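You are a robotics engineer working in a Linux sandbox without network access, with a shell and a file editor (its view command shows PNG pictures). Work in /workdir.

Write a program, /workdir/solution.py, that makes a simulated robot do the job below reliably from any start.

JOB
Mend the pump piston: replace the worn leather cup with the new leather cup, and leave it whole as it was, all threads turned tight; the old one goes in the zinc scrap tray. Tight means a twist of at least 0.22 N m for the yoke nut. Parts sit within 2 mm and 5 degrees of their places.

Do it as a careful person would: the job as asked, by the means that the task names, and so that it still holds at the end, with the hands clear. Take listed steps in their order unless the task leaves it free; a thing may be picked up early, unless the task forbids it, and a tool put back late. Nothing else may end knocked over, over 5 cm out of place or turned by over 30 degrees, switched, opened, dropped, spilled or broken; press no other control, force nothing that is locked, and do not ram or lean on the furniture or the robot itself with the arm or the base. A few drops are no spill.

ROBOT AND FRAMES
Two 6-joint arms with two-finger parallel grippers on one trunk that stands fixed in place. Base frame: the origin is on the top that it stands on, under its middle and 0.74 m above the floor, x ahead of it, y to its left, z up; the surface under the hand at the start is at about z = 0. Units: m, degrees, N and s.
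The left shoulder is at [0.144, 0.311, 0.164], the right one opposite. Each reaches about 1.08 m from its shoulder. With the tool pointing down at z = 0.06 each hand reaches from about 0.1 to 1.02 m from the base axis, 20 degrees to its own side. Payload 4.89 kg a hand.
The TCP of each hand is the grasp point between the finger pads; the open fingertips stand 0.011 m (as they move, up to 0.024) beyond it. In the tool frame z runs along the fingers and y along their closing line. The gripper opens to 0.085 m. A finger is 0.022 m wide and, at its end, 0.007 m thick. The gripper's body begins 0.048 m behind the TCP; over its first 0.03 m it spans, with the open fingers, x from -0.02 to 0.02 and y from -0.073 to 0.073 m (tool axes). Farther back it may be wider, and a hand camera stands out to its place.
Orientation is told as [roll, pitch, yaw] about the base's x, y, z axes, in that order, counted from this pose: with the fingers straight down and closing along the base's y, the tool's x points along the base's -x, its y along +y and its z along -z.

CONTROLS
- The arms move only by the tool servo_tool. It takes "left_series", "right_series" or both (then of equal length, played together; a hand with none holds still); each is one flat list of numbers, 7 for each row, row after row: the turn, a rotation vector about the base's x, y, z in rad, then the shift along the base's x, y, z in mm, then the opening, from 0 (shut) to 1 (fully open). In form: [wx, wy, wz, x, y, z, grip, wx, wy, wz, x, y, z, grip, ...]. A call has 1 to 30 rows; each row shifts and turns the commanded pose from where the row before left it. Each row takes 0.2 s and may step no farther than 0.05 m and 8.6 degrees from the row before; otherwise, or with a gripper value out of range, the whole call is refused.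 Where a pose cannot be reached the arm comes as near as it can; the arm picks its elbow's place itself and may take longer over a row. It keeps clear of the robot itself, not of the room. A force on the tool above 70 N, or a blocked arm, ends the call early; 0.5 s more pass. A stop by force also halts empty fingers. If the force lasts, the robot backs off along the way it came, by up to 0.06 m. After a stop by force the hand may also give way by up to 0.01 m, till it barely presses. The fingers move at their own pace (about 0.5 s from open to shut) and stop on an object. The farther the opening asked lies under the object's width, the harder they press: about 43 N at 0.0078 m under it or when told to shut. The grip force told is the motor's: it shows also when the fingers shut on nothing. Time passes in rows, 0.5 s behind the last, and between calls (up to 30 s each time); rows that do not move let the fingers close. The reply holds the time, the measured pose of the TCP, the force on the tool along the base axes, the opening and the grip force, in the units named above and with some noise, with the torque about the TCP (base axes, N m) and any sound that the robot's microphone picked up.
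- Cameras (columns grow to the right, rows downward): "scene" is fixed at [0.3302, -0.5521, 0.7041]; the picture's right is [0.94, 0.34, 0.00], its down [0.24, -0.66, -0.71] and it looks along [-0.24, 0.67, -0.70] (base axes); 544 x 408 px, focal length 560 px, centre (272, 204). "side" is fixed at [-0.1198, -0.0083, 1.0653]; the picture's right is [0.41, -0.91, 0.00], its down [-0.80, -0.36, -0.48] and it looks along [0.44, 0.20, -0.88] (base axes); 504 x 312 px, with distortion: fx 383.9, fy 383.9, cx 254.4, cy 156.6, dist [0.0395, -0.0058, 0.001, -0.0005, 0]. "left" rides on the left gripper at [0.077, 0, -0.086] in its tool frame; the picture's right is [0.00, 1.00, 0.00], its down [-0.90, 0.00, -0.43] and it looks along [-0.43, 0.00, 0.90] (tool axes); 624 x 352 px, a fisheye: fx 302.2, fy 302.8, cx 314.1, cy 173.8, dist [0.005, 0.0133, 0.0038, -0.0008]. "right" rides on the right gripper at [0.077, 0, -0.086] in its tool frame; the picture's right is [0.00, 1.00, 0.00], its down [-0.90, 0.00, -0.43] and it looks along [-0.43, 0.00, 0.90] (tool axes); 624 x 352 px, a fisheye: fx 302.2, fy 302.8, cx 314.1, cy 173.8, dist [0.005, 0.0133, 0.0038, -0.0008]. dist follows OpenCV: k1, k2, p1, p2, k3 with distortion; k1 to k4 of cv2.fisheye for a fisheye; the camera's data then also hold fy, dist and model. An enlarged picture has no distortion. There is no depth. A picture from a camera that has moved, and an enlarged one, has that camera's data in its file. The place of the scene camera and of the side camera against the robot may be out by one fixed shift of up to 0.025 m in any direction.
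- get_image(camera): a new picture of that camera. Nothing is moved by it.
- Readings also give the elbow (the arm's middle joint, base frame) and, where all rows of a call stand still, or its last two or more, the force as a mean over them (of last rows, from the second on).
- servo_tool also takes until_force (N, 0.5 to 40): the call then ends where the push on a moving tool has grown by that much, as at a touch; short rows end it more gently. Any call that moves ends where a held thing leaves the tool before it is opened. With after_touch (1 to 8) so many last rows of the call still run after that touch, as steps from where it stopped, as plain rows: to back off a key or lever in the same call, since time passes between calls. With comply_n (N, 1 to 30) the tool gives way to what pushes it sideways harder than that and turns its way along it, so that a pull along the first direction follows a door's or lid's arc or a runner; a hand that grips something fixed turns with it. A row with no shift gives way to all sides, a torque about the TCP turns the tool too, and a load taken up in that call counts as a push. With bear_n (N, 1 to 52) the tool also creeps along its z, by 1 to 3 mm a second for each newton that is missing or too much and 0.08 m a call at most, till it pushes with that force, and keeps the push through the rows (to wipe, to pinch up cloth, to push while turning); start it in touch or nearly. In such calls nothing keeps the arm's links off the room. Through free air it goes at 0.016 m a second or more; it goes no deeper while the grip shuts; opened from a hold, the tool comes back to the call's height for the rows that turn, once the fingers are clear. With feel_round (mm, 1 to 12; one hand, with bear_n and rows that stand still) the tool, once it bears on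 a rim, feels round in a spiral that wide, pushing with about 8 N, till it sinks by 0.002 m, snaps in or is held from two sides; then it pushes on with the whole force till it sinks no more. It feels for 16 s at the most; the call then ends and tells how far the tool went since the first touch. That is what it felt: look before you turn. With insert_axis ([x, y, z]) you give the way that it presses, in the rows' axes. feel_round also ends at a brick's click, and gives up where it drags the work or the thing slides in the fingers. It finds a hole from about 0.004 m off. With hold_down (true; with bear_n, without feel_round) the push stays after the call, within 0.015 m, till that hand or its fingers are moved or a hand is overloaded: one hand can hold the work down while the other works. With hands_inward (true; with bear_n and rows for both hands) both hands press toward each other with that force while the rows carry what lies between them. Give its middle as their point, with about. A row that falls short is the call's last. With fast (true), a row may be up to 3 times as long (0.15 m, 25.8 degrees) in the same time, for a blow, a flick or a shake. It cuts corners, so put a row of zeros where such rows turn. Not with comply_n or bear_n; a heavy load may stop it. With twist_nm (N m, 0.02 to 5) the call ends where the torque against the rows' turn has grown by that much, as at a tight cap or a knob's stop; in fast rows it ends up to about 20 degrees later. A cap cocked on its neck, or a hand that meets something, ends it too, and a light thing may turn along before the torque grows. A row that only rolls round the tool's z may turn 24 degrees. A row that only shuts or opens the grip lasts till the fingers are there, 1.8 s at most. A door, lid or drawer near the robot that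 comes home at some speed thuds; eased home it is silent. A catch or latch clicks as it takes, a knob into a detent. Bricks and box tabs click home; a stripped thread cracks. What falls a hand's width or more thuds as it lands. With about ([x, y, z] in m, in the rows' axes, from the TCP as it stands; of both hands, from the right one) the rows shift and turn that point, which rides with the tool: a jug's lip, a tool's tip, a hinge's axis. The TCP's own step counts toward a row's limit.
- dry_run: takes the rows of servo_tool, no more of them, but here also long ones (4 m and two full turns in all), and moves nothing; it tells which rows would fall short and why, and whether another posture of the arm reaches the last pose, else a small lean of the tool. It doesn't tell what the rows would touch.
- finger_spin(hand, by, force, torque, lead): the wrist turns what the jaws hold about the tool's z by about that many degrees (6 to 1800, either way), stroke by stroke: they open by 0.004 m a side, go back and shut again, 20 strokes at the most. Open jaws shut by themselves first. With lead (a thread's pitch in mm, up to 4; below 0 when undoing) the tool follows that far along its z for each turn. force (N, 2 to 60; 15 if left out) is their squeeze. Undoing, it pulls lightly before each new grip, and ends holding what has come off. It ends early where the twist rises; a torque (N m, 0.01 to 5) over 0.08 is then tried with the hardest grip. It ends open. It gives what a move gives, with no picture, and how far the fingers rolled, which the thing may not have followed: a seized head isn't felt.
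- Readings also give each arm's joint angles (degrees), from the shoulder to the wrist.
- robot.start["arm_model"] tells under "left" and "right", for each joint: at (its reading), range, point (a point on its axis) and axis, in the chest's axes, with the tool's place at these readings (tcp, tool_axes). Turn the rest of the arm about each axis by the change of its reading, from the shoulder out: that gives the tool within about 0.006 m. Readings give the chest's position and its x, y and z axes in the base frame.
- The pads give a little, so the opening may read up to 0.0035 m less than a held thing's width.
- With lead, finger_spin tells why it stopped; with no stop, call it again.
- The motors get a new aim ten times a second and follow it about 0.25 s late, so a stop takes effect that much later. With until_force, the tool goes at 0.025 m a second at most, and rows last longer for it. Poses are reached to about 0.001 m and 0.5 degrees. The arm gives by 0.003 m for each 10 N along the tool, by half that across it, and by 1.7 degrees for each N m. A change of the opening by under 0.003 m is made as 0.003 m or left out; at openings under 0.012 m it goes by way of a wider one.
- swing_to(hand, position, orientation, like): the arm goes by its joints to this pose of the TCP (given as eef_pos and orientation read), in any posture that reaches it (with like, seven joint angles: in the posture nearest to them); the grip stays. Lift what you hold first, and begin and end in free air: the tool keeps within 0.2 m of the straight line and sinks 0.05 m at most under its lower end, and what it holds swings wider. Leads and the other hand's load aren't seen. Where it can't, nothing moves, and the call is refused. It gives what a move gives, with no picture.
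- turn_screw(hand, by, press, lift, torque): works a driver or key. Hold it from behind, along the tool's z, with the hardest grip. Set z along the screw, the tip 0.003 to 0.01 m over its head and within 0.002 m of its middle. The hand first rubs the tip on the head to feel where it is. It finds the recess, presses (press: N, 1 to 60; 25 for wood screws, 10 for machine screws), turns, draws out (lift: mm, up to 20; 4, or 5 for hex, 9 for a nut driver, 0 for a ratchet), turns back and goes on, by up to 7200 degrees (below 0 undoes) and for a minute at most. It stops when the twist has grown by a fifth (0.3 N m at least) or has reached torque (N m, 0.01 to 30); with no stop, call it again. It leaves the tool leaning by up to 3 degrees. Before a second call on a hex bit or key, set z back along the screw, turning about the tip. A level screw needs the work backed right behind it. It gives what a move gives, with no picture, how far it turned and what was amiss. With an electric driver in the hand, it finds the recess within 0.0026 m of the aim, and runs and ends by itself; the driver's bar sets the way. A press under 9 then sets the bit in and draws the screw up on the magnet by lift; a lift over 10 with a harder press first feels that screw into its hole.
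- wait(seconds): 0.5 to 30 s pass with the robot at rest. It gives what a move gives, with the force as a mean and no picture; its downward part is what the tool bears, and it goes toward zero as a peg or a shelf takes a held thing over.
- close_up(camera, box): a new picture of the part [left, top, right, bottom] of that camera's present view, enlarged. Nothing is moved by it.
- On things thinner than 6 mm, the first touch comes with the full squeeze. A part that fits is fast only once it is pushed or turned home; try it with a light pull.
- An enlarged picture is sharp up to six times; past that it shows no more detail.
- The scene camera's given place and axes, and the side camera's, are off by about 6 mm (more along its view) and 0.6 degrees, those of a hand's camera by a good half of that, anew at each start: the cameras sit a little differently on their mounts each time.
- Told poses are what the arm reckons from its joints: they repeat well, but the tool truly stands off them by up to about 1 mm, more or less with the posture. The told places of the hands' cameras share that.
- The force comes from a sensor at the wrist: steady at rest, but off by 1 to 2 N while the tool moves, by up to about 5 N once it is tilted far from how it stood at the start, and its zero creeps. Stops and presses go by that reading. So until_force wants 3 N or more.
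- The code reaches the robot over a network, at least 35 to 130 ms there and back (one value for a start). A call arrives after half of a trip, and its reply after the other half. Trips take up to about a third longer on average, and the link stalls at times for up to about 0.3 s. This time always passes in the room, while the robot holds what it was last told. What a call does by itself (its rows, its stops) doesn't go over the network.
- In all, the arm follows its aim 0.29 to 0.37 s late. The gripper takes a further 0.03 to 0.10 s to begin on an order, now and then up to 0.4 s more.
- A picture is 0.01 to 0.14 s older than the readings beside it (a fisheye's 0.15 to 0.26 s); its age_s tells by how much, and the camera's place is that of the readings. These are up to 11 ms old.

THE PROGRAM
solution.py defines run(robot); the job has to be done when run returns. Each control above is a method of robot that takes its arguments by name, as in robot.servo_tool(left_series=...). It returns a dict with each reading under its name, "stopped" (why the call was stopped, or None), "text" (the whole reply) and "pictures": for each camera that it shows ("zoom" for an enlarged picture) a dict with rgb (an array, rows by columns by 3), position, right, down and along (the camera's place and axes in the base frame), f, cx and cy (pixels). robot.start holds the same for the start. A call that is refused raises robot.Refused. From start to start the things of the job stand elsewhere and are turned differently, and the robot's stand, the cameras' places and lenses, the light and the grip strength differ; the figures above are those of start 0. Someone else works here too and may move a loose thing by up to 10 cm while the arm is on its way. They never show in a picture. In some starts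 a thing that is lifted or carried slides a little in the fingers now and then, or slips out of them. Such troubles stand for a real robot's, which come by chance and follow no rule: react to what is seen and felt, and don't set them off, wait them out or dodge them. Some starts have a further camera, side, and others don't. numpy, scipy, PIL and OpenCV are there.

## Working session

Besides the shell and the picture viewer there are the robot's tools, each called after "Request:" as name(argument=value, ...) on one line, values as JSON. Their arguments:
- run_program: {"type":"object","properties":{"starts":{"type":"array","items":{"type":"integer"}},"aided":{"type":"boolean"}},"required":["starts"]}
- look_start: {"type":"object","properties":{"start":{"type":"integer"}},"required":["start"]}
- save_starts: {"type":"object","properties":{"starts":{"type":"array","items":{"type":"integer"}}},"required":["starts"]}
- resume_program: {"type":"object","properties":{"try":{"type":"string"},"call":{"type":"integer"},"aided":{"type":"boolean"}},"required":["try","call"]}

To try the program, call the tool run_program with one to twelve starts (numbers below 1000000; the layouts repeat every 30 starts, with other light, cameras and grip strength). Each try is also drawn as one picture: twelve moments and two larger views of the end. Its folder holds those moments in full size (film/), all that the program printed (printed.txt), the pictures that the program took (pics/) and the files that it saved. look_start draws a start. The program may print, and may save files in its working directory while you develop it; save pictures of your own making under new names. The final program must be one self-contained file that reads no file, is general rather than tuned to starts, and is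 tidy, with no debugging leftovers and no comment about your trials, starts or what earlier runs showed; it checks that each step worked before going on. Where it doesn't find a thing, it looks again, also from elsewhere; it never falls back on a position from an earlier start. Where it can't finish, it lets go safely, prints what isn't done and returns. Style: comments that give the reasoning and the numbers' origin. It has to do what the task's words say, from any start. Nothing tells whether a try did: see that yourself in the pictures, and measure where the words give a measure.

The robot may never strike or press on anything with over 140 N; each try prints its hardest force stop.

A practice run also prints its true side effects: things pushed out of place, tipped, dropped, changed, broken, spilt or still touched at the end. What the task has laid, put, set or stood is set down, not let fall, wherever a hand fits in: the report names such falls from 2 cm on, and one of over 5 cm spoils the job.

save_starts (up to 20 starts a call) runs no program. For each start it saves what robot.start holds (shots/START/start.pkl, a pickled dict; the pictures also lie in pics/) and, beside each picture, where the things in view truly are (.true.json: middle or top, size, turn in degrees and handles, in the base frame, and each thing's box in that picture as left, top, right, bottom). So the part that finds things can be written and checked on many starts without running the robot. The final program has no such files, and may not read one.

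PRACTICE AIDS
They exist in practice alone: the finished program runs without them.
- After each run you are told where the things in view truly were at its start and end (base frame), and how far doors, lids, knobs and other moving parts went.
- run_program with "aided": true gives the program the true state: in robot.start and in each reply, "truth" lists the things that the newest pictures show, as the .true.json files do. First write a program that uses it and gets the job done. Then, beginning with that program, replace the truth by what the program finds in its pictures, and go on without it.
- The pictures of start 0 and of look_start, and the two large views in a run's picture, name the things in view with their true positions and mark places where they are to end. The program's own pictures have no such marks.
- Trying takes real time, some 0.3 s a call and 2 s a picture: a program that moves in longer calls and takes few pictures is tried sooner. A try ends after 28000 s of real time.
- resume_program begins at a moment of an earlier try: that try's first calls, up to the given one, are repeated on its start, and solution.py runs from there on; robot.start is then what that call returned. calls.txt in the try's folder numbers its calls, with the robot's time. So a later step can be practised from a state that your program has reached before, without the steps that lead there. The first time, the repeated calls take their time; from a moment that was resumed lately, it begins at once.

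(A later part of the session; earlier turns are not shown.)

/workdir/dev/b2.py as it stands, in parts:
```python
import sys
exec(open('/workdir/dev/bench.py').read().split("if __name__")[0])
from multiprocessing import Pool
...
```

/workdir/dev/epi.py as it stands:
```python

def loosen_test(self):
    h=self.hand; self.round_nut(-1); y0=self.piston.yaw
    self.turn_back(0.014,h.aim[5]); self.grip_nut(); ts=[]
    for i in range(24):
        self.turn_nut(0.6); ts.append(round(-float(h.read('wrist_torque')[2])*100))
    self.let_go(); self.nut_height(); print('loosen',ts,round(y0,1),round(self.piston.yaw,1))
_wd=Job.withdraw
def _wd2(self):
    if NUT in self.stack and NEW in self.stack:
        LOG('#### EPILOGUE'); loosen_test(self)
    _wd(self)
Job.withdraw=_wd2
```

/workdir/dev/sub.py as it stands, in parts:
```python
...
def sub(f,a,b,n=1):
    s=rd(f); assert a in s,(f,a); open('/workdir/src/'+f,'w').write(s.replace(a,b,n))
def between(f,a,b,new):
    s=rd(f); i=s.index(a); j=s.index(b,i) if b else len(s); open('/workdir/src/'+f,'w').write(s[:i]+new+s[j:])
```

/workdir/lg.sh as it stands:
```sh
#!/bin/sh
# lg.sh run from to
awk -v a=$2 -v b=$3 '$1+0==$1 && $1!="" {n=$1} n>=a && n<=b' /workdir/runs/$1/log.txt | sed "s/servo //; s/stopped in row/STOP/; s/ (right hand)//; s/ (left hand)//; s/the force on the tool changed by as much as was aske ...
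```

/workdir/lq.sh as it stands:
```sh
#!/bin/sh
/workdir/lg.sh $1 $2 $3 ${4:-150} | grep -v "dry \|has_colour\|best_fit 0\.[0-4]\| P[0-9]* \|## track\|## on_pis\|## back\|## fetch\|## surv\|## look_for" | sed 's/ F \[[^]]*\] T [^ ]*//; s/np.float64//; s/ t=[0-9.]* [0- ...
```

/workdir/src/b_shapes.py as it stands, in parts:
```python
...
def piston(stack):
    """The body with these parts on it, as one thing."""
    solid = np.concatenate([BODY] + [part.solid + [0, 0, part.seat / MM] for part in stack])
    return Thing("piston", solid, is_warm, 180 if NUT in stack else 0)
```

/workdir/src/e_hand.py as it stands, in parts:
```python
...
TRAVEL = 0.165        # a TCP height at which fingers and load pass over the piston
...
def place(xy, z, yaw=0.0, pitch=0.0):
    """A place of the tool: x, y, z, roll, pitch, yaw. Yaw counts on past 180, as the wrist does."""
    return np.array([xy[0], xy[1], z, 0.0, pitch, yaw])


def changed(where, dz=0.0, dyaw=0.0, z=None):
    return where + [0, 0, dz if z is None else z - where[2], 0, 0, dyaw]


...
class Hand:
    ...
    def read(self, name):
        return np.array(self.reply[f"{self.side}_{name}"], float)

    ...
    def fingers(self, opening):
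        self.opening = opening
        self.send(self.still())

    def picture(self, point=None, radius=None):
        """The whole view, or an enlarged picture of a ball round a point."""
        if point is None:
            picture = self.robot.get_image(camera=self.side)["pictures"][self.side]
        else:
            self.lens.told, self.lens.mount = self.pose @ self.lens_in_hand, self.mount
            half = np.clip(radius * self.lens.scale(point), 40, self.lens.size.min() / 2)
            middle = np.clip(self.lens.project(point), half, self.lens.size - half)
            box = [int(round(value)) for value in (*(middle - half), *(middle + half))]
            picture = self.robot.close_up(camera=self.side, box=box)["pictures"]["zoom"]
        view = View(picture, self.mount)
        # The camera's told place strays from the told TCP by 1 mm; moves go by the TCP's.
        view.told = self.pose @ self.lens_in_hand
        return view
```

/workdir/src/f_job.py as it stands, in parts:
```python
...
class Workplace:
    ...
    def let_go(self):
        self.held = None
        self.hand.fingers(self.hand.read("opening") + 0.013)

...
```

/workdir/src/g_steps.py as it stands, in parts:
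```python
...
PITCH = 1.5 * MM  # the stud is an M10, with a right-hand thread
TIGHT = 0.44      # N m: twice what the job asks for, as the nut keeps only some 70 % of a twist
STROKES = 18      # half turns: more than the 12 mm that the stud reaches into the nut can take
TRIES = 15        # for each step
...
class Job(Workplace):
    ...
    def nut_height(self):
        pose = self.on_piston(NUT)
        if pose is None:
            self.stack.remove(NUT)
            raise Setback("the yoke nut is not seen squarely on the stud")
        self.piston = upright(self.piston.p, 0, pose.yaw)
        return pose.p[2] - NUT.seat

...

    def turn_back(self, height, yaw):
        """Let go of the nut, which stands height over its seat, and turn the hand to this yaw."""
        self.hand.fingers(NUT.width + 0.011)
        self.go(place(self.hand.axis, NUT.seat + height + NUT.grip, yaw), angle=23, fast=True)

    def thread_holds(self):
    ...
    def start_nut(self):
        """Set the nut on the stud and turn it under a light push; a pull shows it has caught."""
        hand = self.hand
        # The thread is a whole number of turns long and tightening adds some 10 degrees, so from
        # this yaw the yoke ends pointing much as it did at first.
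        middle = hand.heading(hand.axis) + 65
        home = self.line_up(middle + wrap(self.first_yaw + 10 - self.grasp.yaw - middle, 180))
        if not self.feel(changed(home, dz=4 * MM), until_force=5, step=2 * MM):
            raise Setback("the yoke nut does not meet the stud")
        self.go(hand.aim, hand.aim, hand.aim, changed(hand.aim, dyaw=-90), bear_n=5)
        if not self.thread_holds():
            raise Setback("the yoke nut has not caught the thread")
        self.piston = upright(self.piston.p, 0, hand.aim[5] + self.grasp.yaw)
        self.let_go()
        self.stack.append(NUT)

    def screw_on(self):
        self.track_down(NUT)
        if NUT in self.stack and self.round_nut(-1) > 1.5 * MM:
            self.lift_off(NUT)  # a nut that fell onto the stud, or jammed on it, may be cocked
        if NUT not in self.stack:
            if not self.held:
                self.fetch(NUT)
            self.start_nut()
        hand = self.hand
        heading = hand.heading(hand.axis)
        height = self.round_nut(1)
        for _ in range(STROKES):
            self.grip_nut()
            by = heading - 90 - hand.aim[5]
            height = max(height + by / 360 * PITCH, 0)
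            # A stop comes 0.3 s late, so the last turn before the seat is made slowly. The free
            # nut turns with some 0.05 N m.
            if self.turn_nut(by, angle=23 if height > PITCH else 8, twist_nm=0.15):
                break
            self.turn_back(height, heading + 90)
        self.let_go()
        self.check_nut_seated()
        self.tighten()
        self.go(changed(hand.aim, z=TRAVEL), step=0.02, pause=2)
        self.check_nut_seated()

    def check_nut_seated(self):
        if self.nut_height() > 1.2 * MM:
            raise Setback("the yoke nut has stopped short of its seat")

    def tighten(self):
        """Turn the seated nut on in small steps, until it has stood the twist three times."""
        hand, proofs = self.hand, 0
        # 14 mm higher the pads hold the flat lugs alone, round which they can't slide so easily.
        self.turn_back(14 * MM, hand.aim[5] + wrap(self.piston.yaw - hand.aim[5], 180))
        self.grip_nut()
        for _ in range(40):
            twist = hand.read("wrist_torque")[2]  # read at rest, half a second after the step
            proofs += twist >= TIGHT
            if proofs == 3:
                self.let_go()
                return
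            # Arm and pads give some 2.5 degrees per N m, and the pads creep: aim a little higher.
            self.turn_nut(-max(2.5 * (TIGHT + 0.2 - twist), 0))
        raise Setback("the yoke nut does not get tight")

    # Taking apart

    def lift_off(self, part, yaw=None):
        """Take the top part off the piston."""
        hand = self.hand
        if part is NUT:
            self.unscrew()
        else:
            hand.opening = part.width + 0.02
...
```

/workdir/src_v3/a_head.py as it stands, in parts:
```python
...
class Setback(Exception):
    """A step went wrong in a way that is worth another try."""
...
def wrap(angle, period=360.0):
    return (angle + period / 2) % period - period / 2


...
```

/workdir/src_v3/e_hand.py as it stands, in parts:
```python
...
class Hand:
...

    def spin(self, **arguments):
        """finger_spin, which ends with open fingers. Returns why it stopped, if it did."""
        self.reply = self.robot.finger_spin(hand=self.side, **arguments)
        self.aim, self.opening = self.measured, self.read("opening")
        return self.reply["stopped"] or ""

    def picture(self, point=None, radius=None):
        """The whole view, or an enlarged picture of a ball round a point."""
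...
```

```bash
cd /workdir && cat > /tmp/e.py <<'EOF'
import sys; sys.path.insert(0,'/workdir/dev')
from sub import *
between('g_steps.py','TIGHT = 0.44','STROKES =','''# The wrist's reading of a twist flickers by some 0.2 N m and a stop comes at its first peak, so
# that much and more is added to the 0.22 asked for. A weak grip may slide sooner: then less will do.
TWISTS = (0.5, 0.5, 0.5, 0.5, 0.42, 0.42)
''')
between('g_steps.py','''        self.let_go()
        self.check_nut_seated()''','    # Taking apart','''        self.tighten()
        self.go(changed(hand.aim, z=TRAVEL), step=0.02)

    def seated_yaw(self, yaw):
        """Let go, look from this yaw that the nut is down on its seat, and return its own yaw."""
        self.turn_back(0, yaw, pause=2)
        if self.nut_height() > 1.2 * MM:
            raise Setback("the yoke nut has stopped short of its seat")
        return yaw + wrap(self.piston.yaw - yaw, 180)

    def tighten(self):
        """Twist the seated nut until the wrist has felt the torque, and a further twist is seen
        to turn it no more. The pads may slide round it, so they go back to the lugs each time."""
        yaw, felt = self.seated_yaw(self.hand.aim[5]), False
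        for count, twist in enumerate(TWISTS):
            felt |= "torque" in self.hand.spin(by=60, force=60, torque=twist, lead=PITCH / MM)
            before, yaw = yaw, self.seated_yaw(yaw)
            if count and felt and abs(yaw - before) < 3:
                return
        raise Setback("the yoke nut does not get tight")

''')
sub('g_steps.py','def turn_back(self, height, yaw):','def turn_back(self, height, yaw, pause=0):')
sub('g_steps.py','''        self.go(place(self.hand.axis, NUT.seat + height + NUT.grip, yaw), angle=23, fast=True)
''','''        where = place(self.hand.axis, NUT.seat + height + NUT.grip, yaw)
        self.go(where, angle=23, fast=True, pause=pause)
''')
sub('e_hand.py','    def picture(','''    def spin(self, **arguments):
        """finger_spin, which ends with open fingers. Returns why it stopped, if it did."""
        self.reply = self.robot.finger_spin(hand=self.side, **arguments)
        self.aim, self.opening = self.measured, self.read("opening")
        return self.reply["stopped"] or ""

    def picture(''')
EOF
python /tmp/e.py; sed -i 's/range(24)/range(16)/; s/turn_nut(0.6)/turn_nut(0.8)/' dev/epi.py; sed -i 's/SEED=1/SEED=2/' dev/tp.py; ./mk.sh dev/epi.py dev/tp.py dev/tort.py
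```

```text
1628 solution.py
```

Request:
run_program(starts=[64,13,16,47,60,37], aided=true)

```text
start 64: the program ran to its end; ended at 1224 s after 547 calls; force stops 1, the hardest at 83 N; side effects: pp oil can3 was pushed out of place; picture: runs/033_start64/film.png
truly, at the start (base frame, m): new leather cup middle [0.244, 0.285, 0.009], turned 166.0 degrees; spreader ring middle [0.3, 0.1, 0.076], turned -90.0 degrees; yoke nut middle [0.3, 0.1, 0.11], turned -90.0 degrees; worn leather cup middle [0.3, 0.1, 0.067], turned -90.0 degrees; scrap top [0.3, -0.15, 0.004], turned -90.0 degrees; tool box lid middle [0.619, 0.55, 0.167], turned to -0.0 degrees (shut 0.0, open 105.0); leaflet middle [0.612, 0.1, 0.133], turned -80.0 degrees; oil can middle [0.52, -0.26, 0.093], turned -75.0 degrees; tool box middle [0.62, 0.55, 0.062], turned -92.0 degrees; zinc scrap tray middle [0.3, -0.15, 0.011], turned -90.0 degrees; pipe wrench middle [0.43, 0.57, 0.015], turned -84.0 degrees
truly, at the end (base frame, m): 
truly, parts that move: tool box lid turns from 0 (shut) to 105 (open) degrees: -0 at the start, -0 to -0 on the way, -0 at the end
[109 t=205.2] Setback: the yoke nut has left the fingers.
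[154 t=309.6] Setback: the spreader ring has left the fingers.
[210 t=522.9] Setback: the spreader ring is not to be seen.
[279 t=733.0] Setback: the worn leather cup has left the fingers.
[315 t=797.4] Setback: the new leather cup does not lie as it was last seen.
[342 t=839.7] Setback: the new leather cup has left the fingers.
[370 t=893.4] Setback: the hand was stopped on its way.
[520 t=1188.8] Done: new cup fitted, ring and nut back on and tight, worn cup in the tray.
[545 t=1219.5] loosen [47, 60, 63, 73, 82, 54, 48, 36, 39, 37, 28, 17, 7, 6, 6, -1] -8.3 3.4
cpu 530 robot 1223.7

start 13: the program ran to its end; ended at 841 s after 451 calls; force stops 0; side effects: none; picture: runs/033_start13/film.png
truly, at the start (base frame, m): new leather cup middle [0.321, 0.194, 0.009], turned -160.0 degrees; spreader ring middle [0.3, 0.05, 0.076], turned -90.0 degrees; yoke nut middle [0.3, 0.05, 0.11], turned -90.0 degrees; worn leather cup middle [0.3, 0.05, 0.067], turned -90.0 degrees; scrap top [0.3, -0.2, 0.004], turned -90.0 degrees; leaflet middle [0.534, 0.045, 0.133], turned -90.0 degrees; tool box lid middle [0.619, 0.5, 0.167], turned to -0.0 degrees (shut 0.0, open 105.0); oil can middle [0.52, -0.31, 0.093], turned -75.0 degrees; tool box middle [0.62, 0.5, 0.062], turned -92.0 degrees; zinc scrap tray middle [0.3, -0.2, 0.011], turned -90.0 degrees; pipe wrench middle [0.43, 0.52, 0.015], turned -84.0 degrees
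truly, at the end (base frame, m): new leather cup middle [0.321, 0.194, 0.009], turned -160.0 degrees; spreader ring middle [0.18, -0.01, 0.014], turned -113.0 degrees; yoke nut middle [0.199, 0.082, 0.02], turned -1.0 degrees; worn leather cup middle [0.302, 0.042, 0.086], turned -101.0 degrees; scrap top [0.3, -0.2, 0.004], turned -90.0 degrees; leaflet middle [0.534, 0.045, 0.133], turned -90.0 degrees; zinc scrap tray middle [0.3, -0.2, 0.011], turned -90.0 degrees
truly, parts that move: tool box lid turns from 0 (shut) to 105 (open) degrees: -0 at the start, -0 to -0 on the way, -0 at the end
[110 t=207.9] Setback: the yoke nut has left the fingers.
[154 t=296.7] Setback: the spreader ring has left the fingers.
[194 t=358.1] Setback: the worn leather cup has left the fingers.
[306 t=551.9] Setback: the pictures of the piston do not agree.
[317 t=574.1] Setback: the pictures of the piston do not agree.
[328 t=596.1] Setback: the pictures of the piston do not agree.
[339 t=618.2] Setback: the pictures of the piston do not agree.
[350 t=640.0] Setback: the pictures of the piston do not agree.
[361 t=661.6] Setback: the pictures of the piston do not agree.
[372 t=683.3] Setback: the pictures of the piston do not agree.
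[383 t=705.1] Setback: the pictures of the piston do not agree.
[394 t=727.1] Setback: the pictures of the piston do not agree.
[405 t=748.6] Setback: the pictures of the piston do not agree.
[416 t=770.1] Setback: the pictures of the piston do not agree.
[427 t=792.3] Setback: the pictures of the piston do not agree.
[438 t=814.7] Setback: the pictures of the piston do not agree.
[449 t=837.2] Setback: the pictures of the piston do not agree.
[449 t=837.2] Gave up: the pictures of the piston do not agree. Not done: lay the worn cup in the tray; fit the new cup; put back the spreader ring; screw the yoke nut tight; check that the worn cup is still in the tray.
cpu 239 robot 840.4

start 16: the program ran to its end; ended at 828 s after 428 calls; force stops 0; side effects: none; picture: runs/033_start16/film.png
truly, at the start (base frame, m): new leather cup middle [0.229, 0.258, 0.009], turned -141.0 degrees; spreader ring middle [0.3, 0.1, 0.076], turned -90.0 degrees; yoke nut middle [0.3, 0.1, 0.11], turned -90.0 degrees; worn leather cup middle [0.3, 0.1, 0.067], turned -90.0 degrees; scrap top [0.3, -0.15, 0.004], turned -90.0 degrees; tool box lid middle [0.619, 0.55, 0.167], turned to -0.0 degrees (shut 0.0, open 105.0); leaflet middle [0.59, 0.102, 0.133], turned -102.0 degrees; tool box middle [0.62, 0.55, 0.062], turned -92.0 degrees; oil can middle [0.52, -0.26, 0.093], turned -75.0 degrees; pipe wrench middle [0.43, 0.57, 0.015], turned -84.0 degrees; zinc scrap tray middle [0.3, -0.15, 0.011], turned -90.0 degrees
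truly, at the end (base frame, m): new leather cup middle [0.3, 0.1, 0.067], turned -174.0 degrees; spreader ring middle [0.3, 0.1, 0.076], turned -102.0 degrees; yoke nut middle [0.3, 0.1, 0.11], turned -92.0 degrees; worn leather cup middle [0.3, -0.149, 0.013], turned -84.0 degrees; scrap top [0.3, -0.15, 0.004], turned -90.0 degrees; leaflet middle [0.59, 0.102, 0.133], turned -102.0 degrees; zinc scrap tray middle [0.3, -0.15, 0.011], turned -90.0 degrees
truly, parts that move: tool box lid turns from 0 (shut) to 105 (open) degrees: -0 at the start, -0 to -0 on the way, -0 at the end
[109 t=212.6] Setback: the yoke nut has left the fingers.
[133 t=257.6] Setback: the spreader ring has left the fingers.
[156 t=291.4] Setback: the worn leather cup has left the fingers.
[218 t=439.9] Setback: the new leather cup has left the fingers.
[401 t=793.0] Done: new cup fitted, ring and nut back on and tight, worn cup in the tray.
[426 t=823.5] loosen [39, 87, 96, 124, 115, 112, 119, 120, 120, 98, 98, 98, 89, 92, 91, 87] 177.6 179.0
cpu 187 robot 827.9

start 47: the program ran to its end; ended at 2563 s after 709 calls; force stops 1, the hardest at 70 N; side effects: pp worn on the floor; pp tool box0 was pushed out of place; pp worn was dropped, not set down; picture: runs/033_start47/film.png
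truly, at the start (base frame, m): new leather cup middle [0.276, 0.159, 0.009], turned -96.0 degrees; spreader ring middle [0.2, 0.0, 0.076], turned -90.0 degrees; yoke nut middle [0.2, 0.0, 0.11], turned -90.0 degrees; worn leather cup middle [0.2, 0.0, 0.067], turned -90.0 degrees; scrap top [0.2, -0.25, 0.004], turned -90.0 degrees; tool box lid middle [0.519, 0.45, 0.167], turned to -0.0 degrees (shut 0.0, open 105.0); oil can middle [0.42, -0.36, 0.093], turned -75.0 degrees; leaflet middle [0.517, -0.029, 0.133], turned -91.0 degrees; tool box middle [0.52, 0.45, 0.062], turned -92.0 degrees
truly, at the end (base frame, m): new leather cup middle [0.276, 0.159, 0.009], turned -96.0 degrees; spreader ring middle [0.109, -0.139, 0.014], turned -79.0 degrees; yoke nut middle [0.314, -0.088, 0.02], turned 43.0 degrees; worn leather cup middle [0.032, -0.121, -0.731], turned 117.0 degrees; scrap top [0.2, -0.25, 0.004], turned -90.0 degrees; zinc scrap tray middle [0.2, -0.25, 0.011], turned -90.0 degrees; leaflet middle [0.517, -0.029, 0.133], turned -91.0 degrees
truly, parts that move: tool box lid turns from 0 (shut) to 105 (open) degrees: -0 at the start, -0 to -0 on the way, -0 at the end
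[108 t=209.7] Setback: the yoke nut has left the fingers.
[131 t=247.0] Setback: the spreader ring has left the fingers.
[155 t=279.6] Setback: the worn leather cup has left the fingers.
[175 t=333.6] Setback: the worn leather cup does not lie as it was last seen.
[205 t=459.1] Setback: the worn leather cup does not lie as it was last seen.
[226 t=533.3] Setback: the worn leather cup does not lie as it was last seen.
[246 t=604.1] Setback: the worn leather cup does not lie as it was last seen.
[276 t=729.0] Setback: the worn leather cup does not lie as it was last seen.
[316 t=919.4] Setback: the worn leather cup does not lie as it was last seen.
[336 t=1002.1] Setback: the worn leather cup does not lie as it was last seen.
[371 t=1135.0] Setback: the hand was stopped on its way.
[427 t=1363.5] Setback: the worn leather cup is not to be seen.
[483 t=1602.4] Setback: the worn leather cup is not to be seen.
[539 t=1828.5] Setback: the worn leather cup is not to be seen.
[595 t=2066.0] Setback: the worn leather cup is not to be seen.
[651 t=2306.8] Setback: the worn leather cup is not to be seen.
[707 t=2547.8] Setback: the worn leather cup is not to be seen.
[707 t=2547.8] Gave up: the worn leather cup is not to be seen. Not done: lay the worn cup in the tray; fit the new cup; put back the spreader ring; screw the yoke nut tight; check that the worn cup is still in the tray.
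cpu 1958 robot 2562.6

start 60: the program ran to its end; ended at 1592 s after 2944 calls; force stops 0; side effects: none; picture: runs/033_start60/film.png
truly, at the start (base frame, m): new leather cup middle [0.08, 0.118, 0.009], turned 179.0 degrees; spreader ring middle [0.2, 0.15, 0.076], turned -90.0 degrees; yoke nut middle [0.2, 0.15, 0.11], turned -90.0 degrees; worn leather cup middle [0.2, 0.15, 0.067], turned -90.0 degrees; scrap top [0.2, -0.1, 0.004], turned -90.0 degrees; tool box lid middle [0.519, 0.6, 0.167], turned to -0.0 degrees (shut 0.0, open 105.0); tool box middle [0.52, 0.6, 0.062], turned -92.0 degrees; leaflet middle [0.41, 0.151, 0.133], turned -90.0 degrees; pipe wrench middle [0.33, 0.62, 0.015], turned -84.0 degrees; oil can middle [0.42, -0.21, 0.093], turned -75.0 degrees; zinc scrap tray middle [0.2, -0.1, 0.011], turned -90.0 degrees
truly, at the end (base frame, m): new leather cup middle [0.2, 0.15, 0.067], turned -170.0 degrees; spreader ring middle [0.2, 0.15, 0.076], turned 116.0 degrees; yoke nut middle [0.101, 0.299, 0.015], turned 67.0 degrees; worn leather cup middle [0.201, -0.1, 0.013], turned -81.0 degrees; scrap top [0.2, -0.1, 0.004], turned -90.0 degrees; leaflet middle [0.417, 0.149, 0.133], turned -91.0 degrees; zinc scrap tray middle [0.2, -0.1, 0.011], turned -90.0 degrees
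truly, parts that move: tool box lid turns from 0 (shut) to 105 (open) degrees: -0 at the start, -0 to -0 on the way, -0 at the end
[110 t=209.9] Setback: the yoke nut has left the fingers.
[134 t=253.6] Setback: the spreader ring has left the fingers.
[160 t=288.9] Setback: the worn leather cup has left the fingers.
[318 t=484.5] Setback: the new leather cup has left the fingers.
[548 t=655.6] Setback: no arm reaches the place.
[719 t=722.2] Setback: no arm reaches the place.
[890 t=787.6] Setback: no arm reaches the place.
[1061 t=853.5] Setback: no arm reaches the place.
[1232 t=920.7] Setback: no arm reaches the place.
[1403 t=986.5] Setback: no arm reaches the place.
[1574 t=1052.7] Setback: no arm reaches the place.
[1745 t=1119.1] Setback: no arm reaches the place.
[1916 t=1186.6] Setback: no arm reaches the place.
[2087 t=1255.9] Setback: no arm reaches the place.
[2258 t=1321.8] Setback: no arm reaches the place.
[2429 t=1388.5] Setback: no arm reaches the place.
[2600 t=1453.9] Setback: no arm reaches the place.
[2771 t=1521.5] Setback: no arm reaches the place.
[2942 t=1587.2] Setback: no arm reaches the place.
[2942 t=1587.2] Gave up: no arm reaches the place. Not done: screw the yoke nut tight; check that the worn cup is still in the tray.
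cpu 149 robot 1591.8

start 37: the program ran to its end; ended at 2326 s after 3029 calls; force stops 1, the hardest at 70 N; side effects: none; picture: runs/033_start37/film.png
truly, at the start (base frame, m): new leather cup middle [0.197, 0.35, 0.009], turned -146.0 degrees; spreader ring middle [0.2, 0.1, 0.076], turned -90.0 degrees; yoke nut middle [0.2, 0.1, 0.11], turned -90.0 degrees; worn leather cup middle [0.2, 0.1, 0.067], turned -90.0 degrees; scrap top [0.2, -0.15, 0.004], turned -90.0 degrees; tool box lid middle [0.519, 0.55, 0.167], turned to -0.0 degrees (shut 0.0, open 105.0); tool box middle [0.52, 0.55, 0.062], turned -92.0 degrees; leaflet middle [0.487, 0.086, 0.133], turned -82.0 degrees; pipe wrench middle [0.33, 0.57, 0.015], turned -84.0 degrees; oil can middle [0.42, -0.26, 0.093], turned -75.0 degrees; zinc scrap tray middle [0.2, -0.15, 0.011], turned -90.0 degrees
truly, at the end (base frame, m): new leather cup middle [0.2, 0.1, 0.067], turned -153.0 degrees; spreader ring middle [0.167, 0.383, 0.021], turned 64.0 degrees; yoke nut middle [0.373, 0.046, 0.018], turned 115.0 degrees; worn leather cup middle [0.2, -0.151, 0.013], turned 126.0 degrees; scrap top [0.2, -0.15, 0.004], turned -90.0 degrees; leaflet middle [0.487, 0.086, 0.133], turned -82.0 degrees; zinc scrap tray middle [0.2, -0.15, 0.011], turned -90.0 degrees
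truly, parts that move: tool box lid turns from 0 (shut) to 105 (open) degrees: -0 at the start, -0 to -0 on the way, -0 at the end
[109 t=197.8] Setback: the yoke nut has left the fingers.
[133 t=239.7] Setback: the spreader ring has left the fingers.
[189 t=432.4] Setback: the spreader ring is not to be seen.
[245 t=631.4] Setback: the spreader ring is not to be seen.
[301 t=839.7] Setback: the spreader ring is not to be seen.
[357 t=1040.6] Setback: the spreader ring is not to be seen.
[416 t=1224.7] Setback: the worn leather cup has left the fingers.
[467 t=1281.7] Setback: the new leather cup does not lie as it was last seen.
[506 t=1322.1] Setback: the hand was stopped on its way.
[543 t=1358.5] Setback: the hand was stopped on its way.
[587 t=1405.2] Setback: the new leather cup has left the fingers.
[616 t=1460.5] Setback: the hand was stopped on its way.
[804 t=1565.9] Setback: no arm reaches the place.
[975 t=1625.2] Setback: no arm reaches the place.
[1146 t=1682.8] Setback: no arm reaches the place.
[1317 t=1738.7] Setback: no arm reaches the place.
[1488 t=1796.2] Setback: no arm reaches the place.
[1659 t=1854.3] Setback: no arm reaches the place.
[1830 t=1912.2] Setback: no arm reaches the place.
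[2001 t=1969.0] Setback: no arm reaches the place.
[2172 t=2026.9] Setback: no arm reaches the place.
[2343 t=2086.2] Setback: no arm reaches the place.
[2514 t=2145.6] Setback: no arm reaches the place.
[2685 t=2205.4] Setback: no arm reaches the place.
[2856 t=2265.0] Setback: no arm reaches the place.
[3027 t=2322.8] Setback: no arm reaches the place.
[3027 t=2322.8] Gave up: no arm reaches the place. Not done: put back the spreader ring; screw the yoke nut tight; check that the worn cup is still in the tray.
cpu 949 robot 2326.2
```

```bash
cd /workdir; ./lq.sh 033_start64 105 385 130 | grep -v "best_fit 0.[78]\|## \|g47\|fast" | cut -c1-140 | head -150
```

```text
105 r g85  -> [357.4,113.2,166.6] [0.3,13.9,142.6] 85.0 0.1
106 r g85  -> [357.4,113.2,166.7] [0.3,13.9,142.6] 85.0 0.1
107 r g24  -> [357.4,113.2,166.6] [0.3,13.9,142.7] 24.6 0.0
108 r g24  -> [357.8,113.4,166.5] [0.0,0.3,142.7] 24.6 0.1
109 r g24  -> [357.8,113.4,166.5] [0.0,0.3,142.7] 24.6 0.2
PRINT Setback: the yoke nut has left the fingers.
110 r g24 u25 -> [357.8,113.4,166.5] [0.0,0.3,142.7] 24.6 0.0
111 r g85  -> [300.2,99.7,165.5] [0.1,-0.1,142.6] 85.0 0.0
      TRUE yoke nut [0.358,0.067,0.017] 98.0 90 [-0.005,0.039]
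114 r g85  -> [299.6,49.3,379.6] [-0.2,19.9,0.0] 85.0 0.1
115 r g85  -> [299.6,49.3,379.5] [-0.2,19.9,0.0] 85.0 0.0
    best_fit 0.65 [337.4,64.6,16.8] [-91.0,74.9,-83.0] tilt 90 n360
122 r g85  -> [299.6,99.9,164.8] [0.0,0.0,0.1] 85.0 0.0
    choose (28,[362.0,68.0,23.0,0.0,50.0,8.0],(0.25))
124 r g52  -> [362.0,67.4,88.2] [-0.1,49.9,7.9] 52.3 0.1
126 r g52 u6 -> [358.7,66.7,24.6] [-0.1,49.8,7.9] 52.3 0.2
128 r g52 u4 -> [358.7,66.8,24.6] [-0.1,49.8,7.9] 52.3 0.1
129 r g24  -> [358.8,66.7,24.7] [-0.2,49.8,7.8] 36.3 28.8
130 r g24  -> [358.8,66.7,24.7] [-0.2,49.8,7.8] 36.3 29.4
131 r g24 u20 -> [357.9,66.5,64.4] [-0.1,49.8,7.9] 36.3 29.0
    choose (6000,[200.0,92.0,21.0,-0.0,-40.0,90.0],(0.04))
134 r g24  -> [200.3,91.9,65.7] [0.4,-40.1,89.9] 36.3 28.5
135 r g24  -> [200.0,91.5,66.0] [0.4,-40.1,89.8] 36.3 28.6
      TRUE yoke nut [0.2,0.098,0.065] 165.0 0 [0.045,0.085]
    look_in_hand (True,'[-7.3,-0.1,-21.4] [-11.7,39.2,-18.3]')
137 r g24 u5 -> [199.9,91.4,27.9] [0.0,-40.9,90.1] 36.3 28.7
138 r g24 u4 -> [200.1,91.6,24.6] [0.0,-40.9,90.1] 36.3 29.2 STOP 3: force
139 r g49  -> [200.1,91.6,24.6] [0.0,-40.9,90.1] 49.5 0.0
140 r g49  -> [200.0,91.7,84.6] [0.0,-40.9,90.1] 49.5 0.0
      TRUE yoke nut [0.2,0.1,0.02] 168.0 0 [0.0,0.04]
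142 r g55  -> [300.0,100.1,165.1] [-0.2,0.2,90.3] 55.8 0.1
144 r g55  -> [299.6,99.9,131.3] [-0.1,0.3,90.3] 55.8 0.0
145 r g55 u6 -> [299.9,99.9,101.4] [-0.2,0.2,90.3] 55.8 0.1
146 r g20  -> [299.8,99.8,101.2] [-0.2,0.2,89.8] 34.7 28.9
147 r g20  -> [299.8,99.8,101.2] [-0.2,0.2,89.8] 34.7 28.5
148 r g20 u40 -> [299.4,99.6,150.9] [-0.2,0.2,89.8] 34.7 28.5
149 r g20  -> [292.1,122.2,161.4] [-0.2,5.8,89.9] 34.7 28.5
!!!! DROP spreader ring [-0.008  0.023] 6
150 r g85  -> [292.2,122.2,161.3] [-0.1,5.7,89.9] 85.0 0.1
151 r g85  -> [292.2,122.1,161.3] [-0.1,5.7,89.9] 85.0 0.1
152 r g20  -> [292.2,122.1,161.3] [-0.1,5.7,89.9] 19.9 0.0
153 r g20  -> [291.7,122.6,161.2] [-0.1,-0.1,89.9] 19.9 0.0
154 r g20  -> [291.7,122.4,161.2] [-0.1,-0.1,89.9] 19.9 0.0
PRINT Setback: the spreader ring has left the fingers.
155 r g20 u25 -> [291.5,122.7,165.2] [-0.1,-0.1,89.9] 19.9 0.0
156 r g85  -> [300.2,99.5,165.1] [-0.1,-0.1,89.9] 85.0 0.1
      TRUE new cup [0.282,0.38,0.009] 120.0 0 [0.0,0.017]
      TRUE spreader ring [0.244,0.345,0.021] 130.0 105 [-0.015,0.056]
      TRUE worn cup [0.3,0.099,0.067] -92.0 0 [0.058,0.075]
159 r g85  -> [300.0,49.8,379.6] [0.3,20.2,0.4] 85.0 0.2
    best_fit 0.65 [651.0,547.2,23.7] [179.7,71.4,126.4] tilt 109 n38
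    best_fit 0.65 [655.8,554.4,14.8] [177.1,71.4,123.7] tilt 109 n240
169 r g85  -> [300.2,-100.3,380.3] [0.1,31.9,0.0] 85.0 0.1
    best_fit 0.55 [268.0,248.2,24.2] [-176.5,88.1,-176.4] tilt 92 n38
179 r g85  -> [300.6,129.7,380.0] [0.0,32.1,-0.2] 85.0 0.0
    best_fit 0.53 [273.2,243.6,145.9] [-58.9,88.6,120.8] tilt 89 n240
    best_fit 0.55 [62.6,-291.1,124.3] [37.8,82.8,-165.3] tilt 84 n240
189 r g85  -> [440.0,-0.6,379.9] [0.0,15.1,0.0] 85.0 0.0
    best_fit 0.50 [286.3,360.5,23.5] [-173.2,74.2,-48.7] tilt 106 n38
    best_fit 0.66 [512.4,418.2,47.5] [26.0,89.4,-169.7] tilt 89 n240
199 r g85  -> [220.1,-0.5,379.7] [0.0,15.1,0.0] 85.0 0.0
209 r g85  -> [300.2,100.1,165.0] [0.1,0.1,0.0] 85.0 0.1
    best_fit 0.57 [292.8,99.7,87.7] [-178.2,44.9,-178.0] tilt 135 n240
PRINT Setback: the spreader ring is not to be seen.
211 r g85 u25 -> [300.2,100.1,165.1] [0.1,0.1,0.0] 85.0 0.0
212 r g85  -> [300.2,100.1,165.1] [0.1,0.1,0.0] 85.0 0.0
215 r g85  -> [300.3,49.9,380.3] [0.0,19.7,0.1] 85.0 0.0
225 r g85  -> [300.5,-100.4,380.5] [-0.1,31.9,0.1] 85.0 0.0
    best_fit 0.50 [271.0,187.2,116.7] [79.4,87.9,-100.3] tilt 90 n240
235 r g85  -> [300.6,129.9,379.7] [0.0,32.0,0.0] 85.0 0.2
    best_fit 0.53 [273.4,240.6,152.3] [22.0,89.2,-158.2] tilt 89 n240
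    best_fit 0.62 [362.3,-81.5,24.5] [-180.0,73.3,-118.5] tilt 107 n38
245 r g85  -> [439.9,-0.2,380.2] [-0.1,14.7,0.1] 85.0 0.1
    best_fit 0.58 [590.4,-363.1,109.7] [-167.6,67.8,14.1] tilt 112 n240
255 r g85  -> [220.4,-0.6,380.0] [-0.1,14.7,0.1] 85.0 0.1
    best_fit 0.54 [645.2,-400.2,23.8] [178.8,75.8,-120.3] tilt 104 n38
265 r g85  -> [300.7,100.2,165.0] [-0.2,0.0,0.1] 85.0 0.1
    choose (12,[299.0,-149.0,26.0,0.0,0.0,30.0],(0.9))
267 r g76  -> [300.8,100.2,164.9] [-0.2,0.0,29.8] 76.4 0.0
269 r g76  -> [299.8,100.1,109.6] [-0.3,0.0,29.8] 76.4 0.0
270 r g76 u6 -> [299.9,100.1,80.4] [-0.2,0.0,29.8] 76.4 0.1
271 r g50  -> [299.9,100.1,80.7] [0.1,0.3,30.2] 56.2 18.9
272 r g50  -> [299.9,100.2,80.7] [0.1,0.3,30.2] 56.2 19.1
273 r g50 u40 -> [299.9,100.1,134.2] [0.1,0.3,30.2] 56.2 18.9
274 r g50  -> [249.0,88.0,152.8] [0.1,-9.9,30.2] 56.2 18.6
!!!! DROP worn cup [-0.051 -0.012] -10
275 r g85  -> [249.1,88.0,152.7] [0.1,-9.8,30.2] 84.6 0.0
276 r g85  -> [249.1,88.0,152.7] [0.1,-9.8,30.2] 84.6 0.1
277 r g50  -> [249.1,88.0,152.7] [0.1,-9.8,30.2] 49.9 0.1
278 r g50  -> [248.7,87.6,152.2] [0.1,0.0,30.2] 49.5 0.0
279 r g50  -> [248.8,87.7,152.3] [0.1,0.0,30.2] 49.5 0.0
PRINT Setback: the worn cup has left the fingers.
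280 r g50 u25 -> [248.8,87.7,165.1] [0.1,-0.1,30.2] 49.9 0.1
281 r g85  -> [300.3,100.0,165.2] [0.1,-0.1,30.2] 84.6 0.0
284 r g85  -> [300.5,50.0,380.1] [-0.1,19.9,-0.2] 84.6 0.1
    best_fit 0.69 [237.9,77.9,16.5] [-178.2,1.5,-179.4] tilt 178 n38
292 r g85  -> [300.5,99.8,165.0] [-0.2,0.0,-0.2] 84.6 0.1
    choose (234,[235.0,79.0,24.0,0.0,-10.0,-20.0],(0.33))
294 r g73  -> [235.9,78.5,88.8] [-0.1,-9.8,-19.9] 72.9 0.0
    best_fit 0.64 [239.4,77.4,15.7] [-179.6,1.5,-179.1] tilt 178 n1
296 r g73 u6 -> [236.8,77.9,23.7] [-0.1,-9.8,-19.9] 72.9 0.0
    best_fit 0.61 [240.0,77.3,15.4] [-179.5,1.4,176.9] tilt 179 n1
298 r g73 u4 -> [236.8,77.9,23.7] [-0.1,-9.8,-19.9] 72.9 0.1
299 r g50  -> [236.8,78.0,24.5] [-0.1,-9.9,-19.9] 52.6 10.2
300 r g50  -> [236.7,77.9,24.4] [-0.1,-9.9,-19.9] 52.6 10.1
301 r g50 u20 -> [236.9,78.2,63.6] [-0.1,-9.8,-19.9] 52.6 9.7
    choose (156,[296.0,-147.0,31.0,0.0,-10.0,-30.0],(0.47))
303 r g50  -> [295.6,-146.9,164.9] [0.0,-10.3,-29.8] 52.3 10.5
      TRUE yoke nut [0.198,0.1,0.02] 167.0 0 [0.0,0.04]
      TRUE worn cup [0.298,-0.148,0.149] -125.0 180 [0.14,0.158]
    best_fit 0.63 [300.7,-149.9,-1.7] [0.0,0.0,0.0] tilt 0 n36
305 r g50  -> [295.6,-147.5,76.0] [0.3,-10.1,-30.4] 52.3 10.8
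      TRUE worn cup [0.298,-0.149,0.06] -126.0 180 [0.052,0.069]
    best_fit 0.66 [299.3,-149.7,66.6] [-179.8,1.7,153.5] tilt 178 n13
    look_in_hand (True,'[2.5,-0.1,-10.0] [179.8,-8.4,-176.1]')
307 r g50 u5 -> [296.8,-147.4,38.6] [0.3,-10.1,-30.4] 52.3 10.8
308 r g50 u4 -> [296.8,-147.3,28.3] [0.2,-10.0,-29.9] 52.3 10.5 STOP 6: force
309 r g65  -> [296.8,-147.3,28.2] [0.2,-10.0,-29.9] 65.9 0.1
310 r g65  -> [296.6,-147.7,88.4] [0.2,-10.0,-29.9] 65.9 0.0
    choose (18,[242.0,284.0,22.0,0.0,0.0,20.0],(0.0))
313 r g72  -> [242.2,284.9,87.6] [-0.1,0.0,20.1] 72.2 0.0
PRINT Setback: the new cup does not lie as it was last seen.
316 r g72 u25 -> [241.9,284.4,164.8] [-0.1,0.0,20.1] 72.2 0.1
318 r g72  -> [300.7,100.4,165.1] [-0.1,0.0,20.1] 72.2 0.1
320 r g85  -> [300.2,50.0,380.2] [-0.3,19.7,-0.1] 84.6 0.1
327 r g85  -> [301.0,100.1,165.3] [-0.3,0.0,-0.1] 84.6 0.1
    choose (18,[281.0,378.0,22.0,0.0,0.0,44.0],(0.0))
329 r g72  -> [281.4,378.1,87.0] [-0.1,-0.2,43.9] 72.2 0.1
331 r g72 u6 -> [283.5,379.5,22.6] [-0.1,-0.2,43.9] 72.2 0.0
333 r g72 u4 -> [283.5,380.5,21.5] [-0.1,-0.2,43.9] 72.2 0.1
334 r g52  -> [283.6,380.6,21.4] [0.0,-0.1,43.9] 53.8 5.0 STOP 1: the held thing l
335 r g52  -> [283.5,380.5,21.4] [0.0,-0.1,43.9] 53.8 4.4
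336 r g52 u20 -> [283.3,380.2,61.9] [0.0,-0.1,43.9] 53.8 4.2
337 r g52  -> [338.5,399.6,87.9] [-0.1,-6.2,43.9] 53.8 4.8
!!!! DROP new cup [0.055 0.019] -6
338 r g85  -> [338.4,399.6,87.9] [-0.1,-6.3,43.9] 85.0 0.0
339 r g85  -> [338.4,399.6,87.9] [-0.1,-6.3,43.9] 85.0 0.0
340 r g52  -> [338.3,399.6,87.9] [-0.1,-6.3,43.9] 52.3 0.1
341 r g52  -> [338.3,399.3,88.1] [0.0,0.0,43.9] 52.3 0.1
342 r g52  -> [338.3,399.4,88.1] [0.0,0.0,43.9] 52.3 0.0
PRINT Setback: the new cup has left the fingers.
343 r g52 u25 -> [338.5,399.4,164.7] [0.0,0.0,43.9] 52.3 0.1
345 r g52  -> [299.9,99.9,165.3] [0.0,0.0,43.9] 52.3 0.1
347 r g85  -> [300.5,49.4,380.3] [0.2,20.0,0.3] 85.0 0.0
351 r g85  -> [299.9,100.0,165.0] [0.2,0.1,0.3] 85.0 0.0
    choose (18,[338.0,401.0,25.0,0.0,0.0,0.0],(0.04))
353 r g72  -> [338.0,400.8,90.1] [-0.1,0.1,-0.2] 72.5 0.0
    best_fit 0.90 [340.2,402.9,0.3] [0.0,0.0,0.0] tilt 0 n1
355 r g72 u6 -> [340.8,403.0,21.9] [-0.1,0.1,-0.2] 72.5 0.1
357 r g72 u4 -> [340.9,403.0,22.0] [-0.1,0.1,-0.2] 72.5 0.1
```

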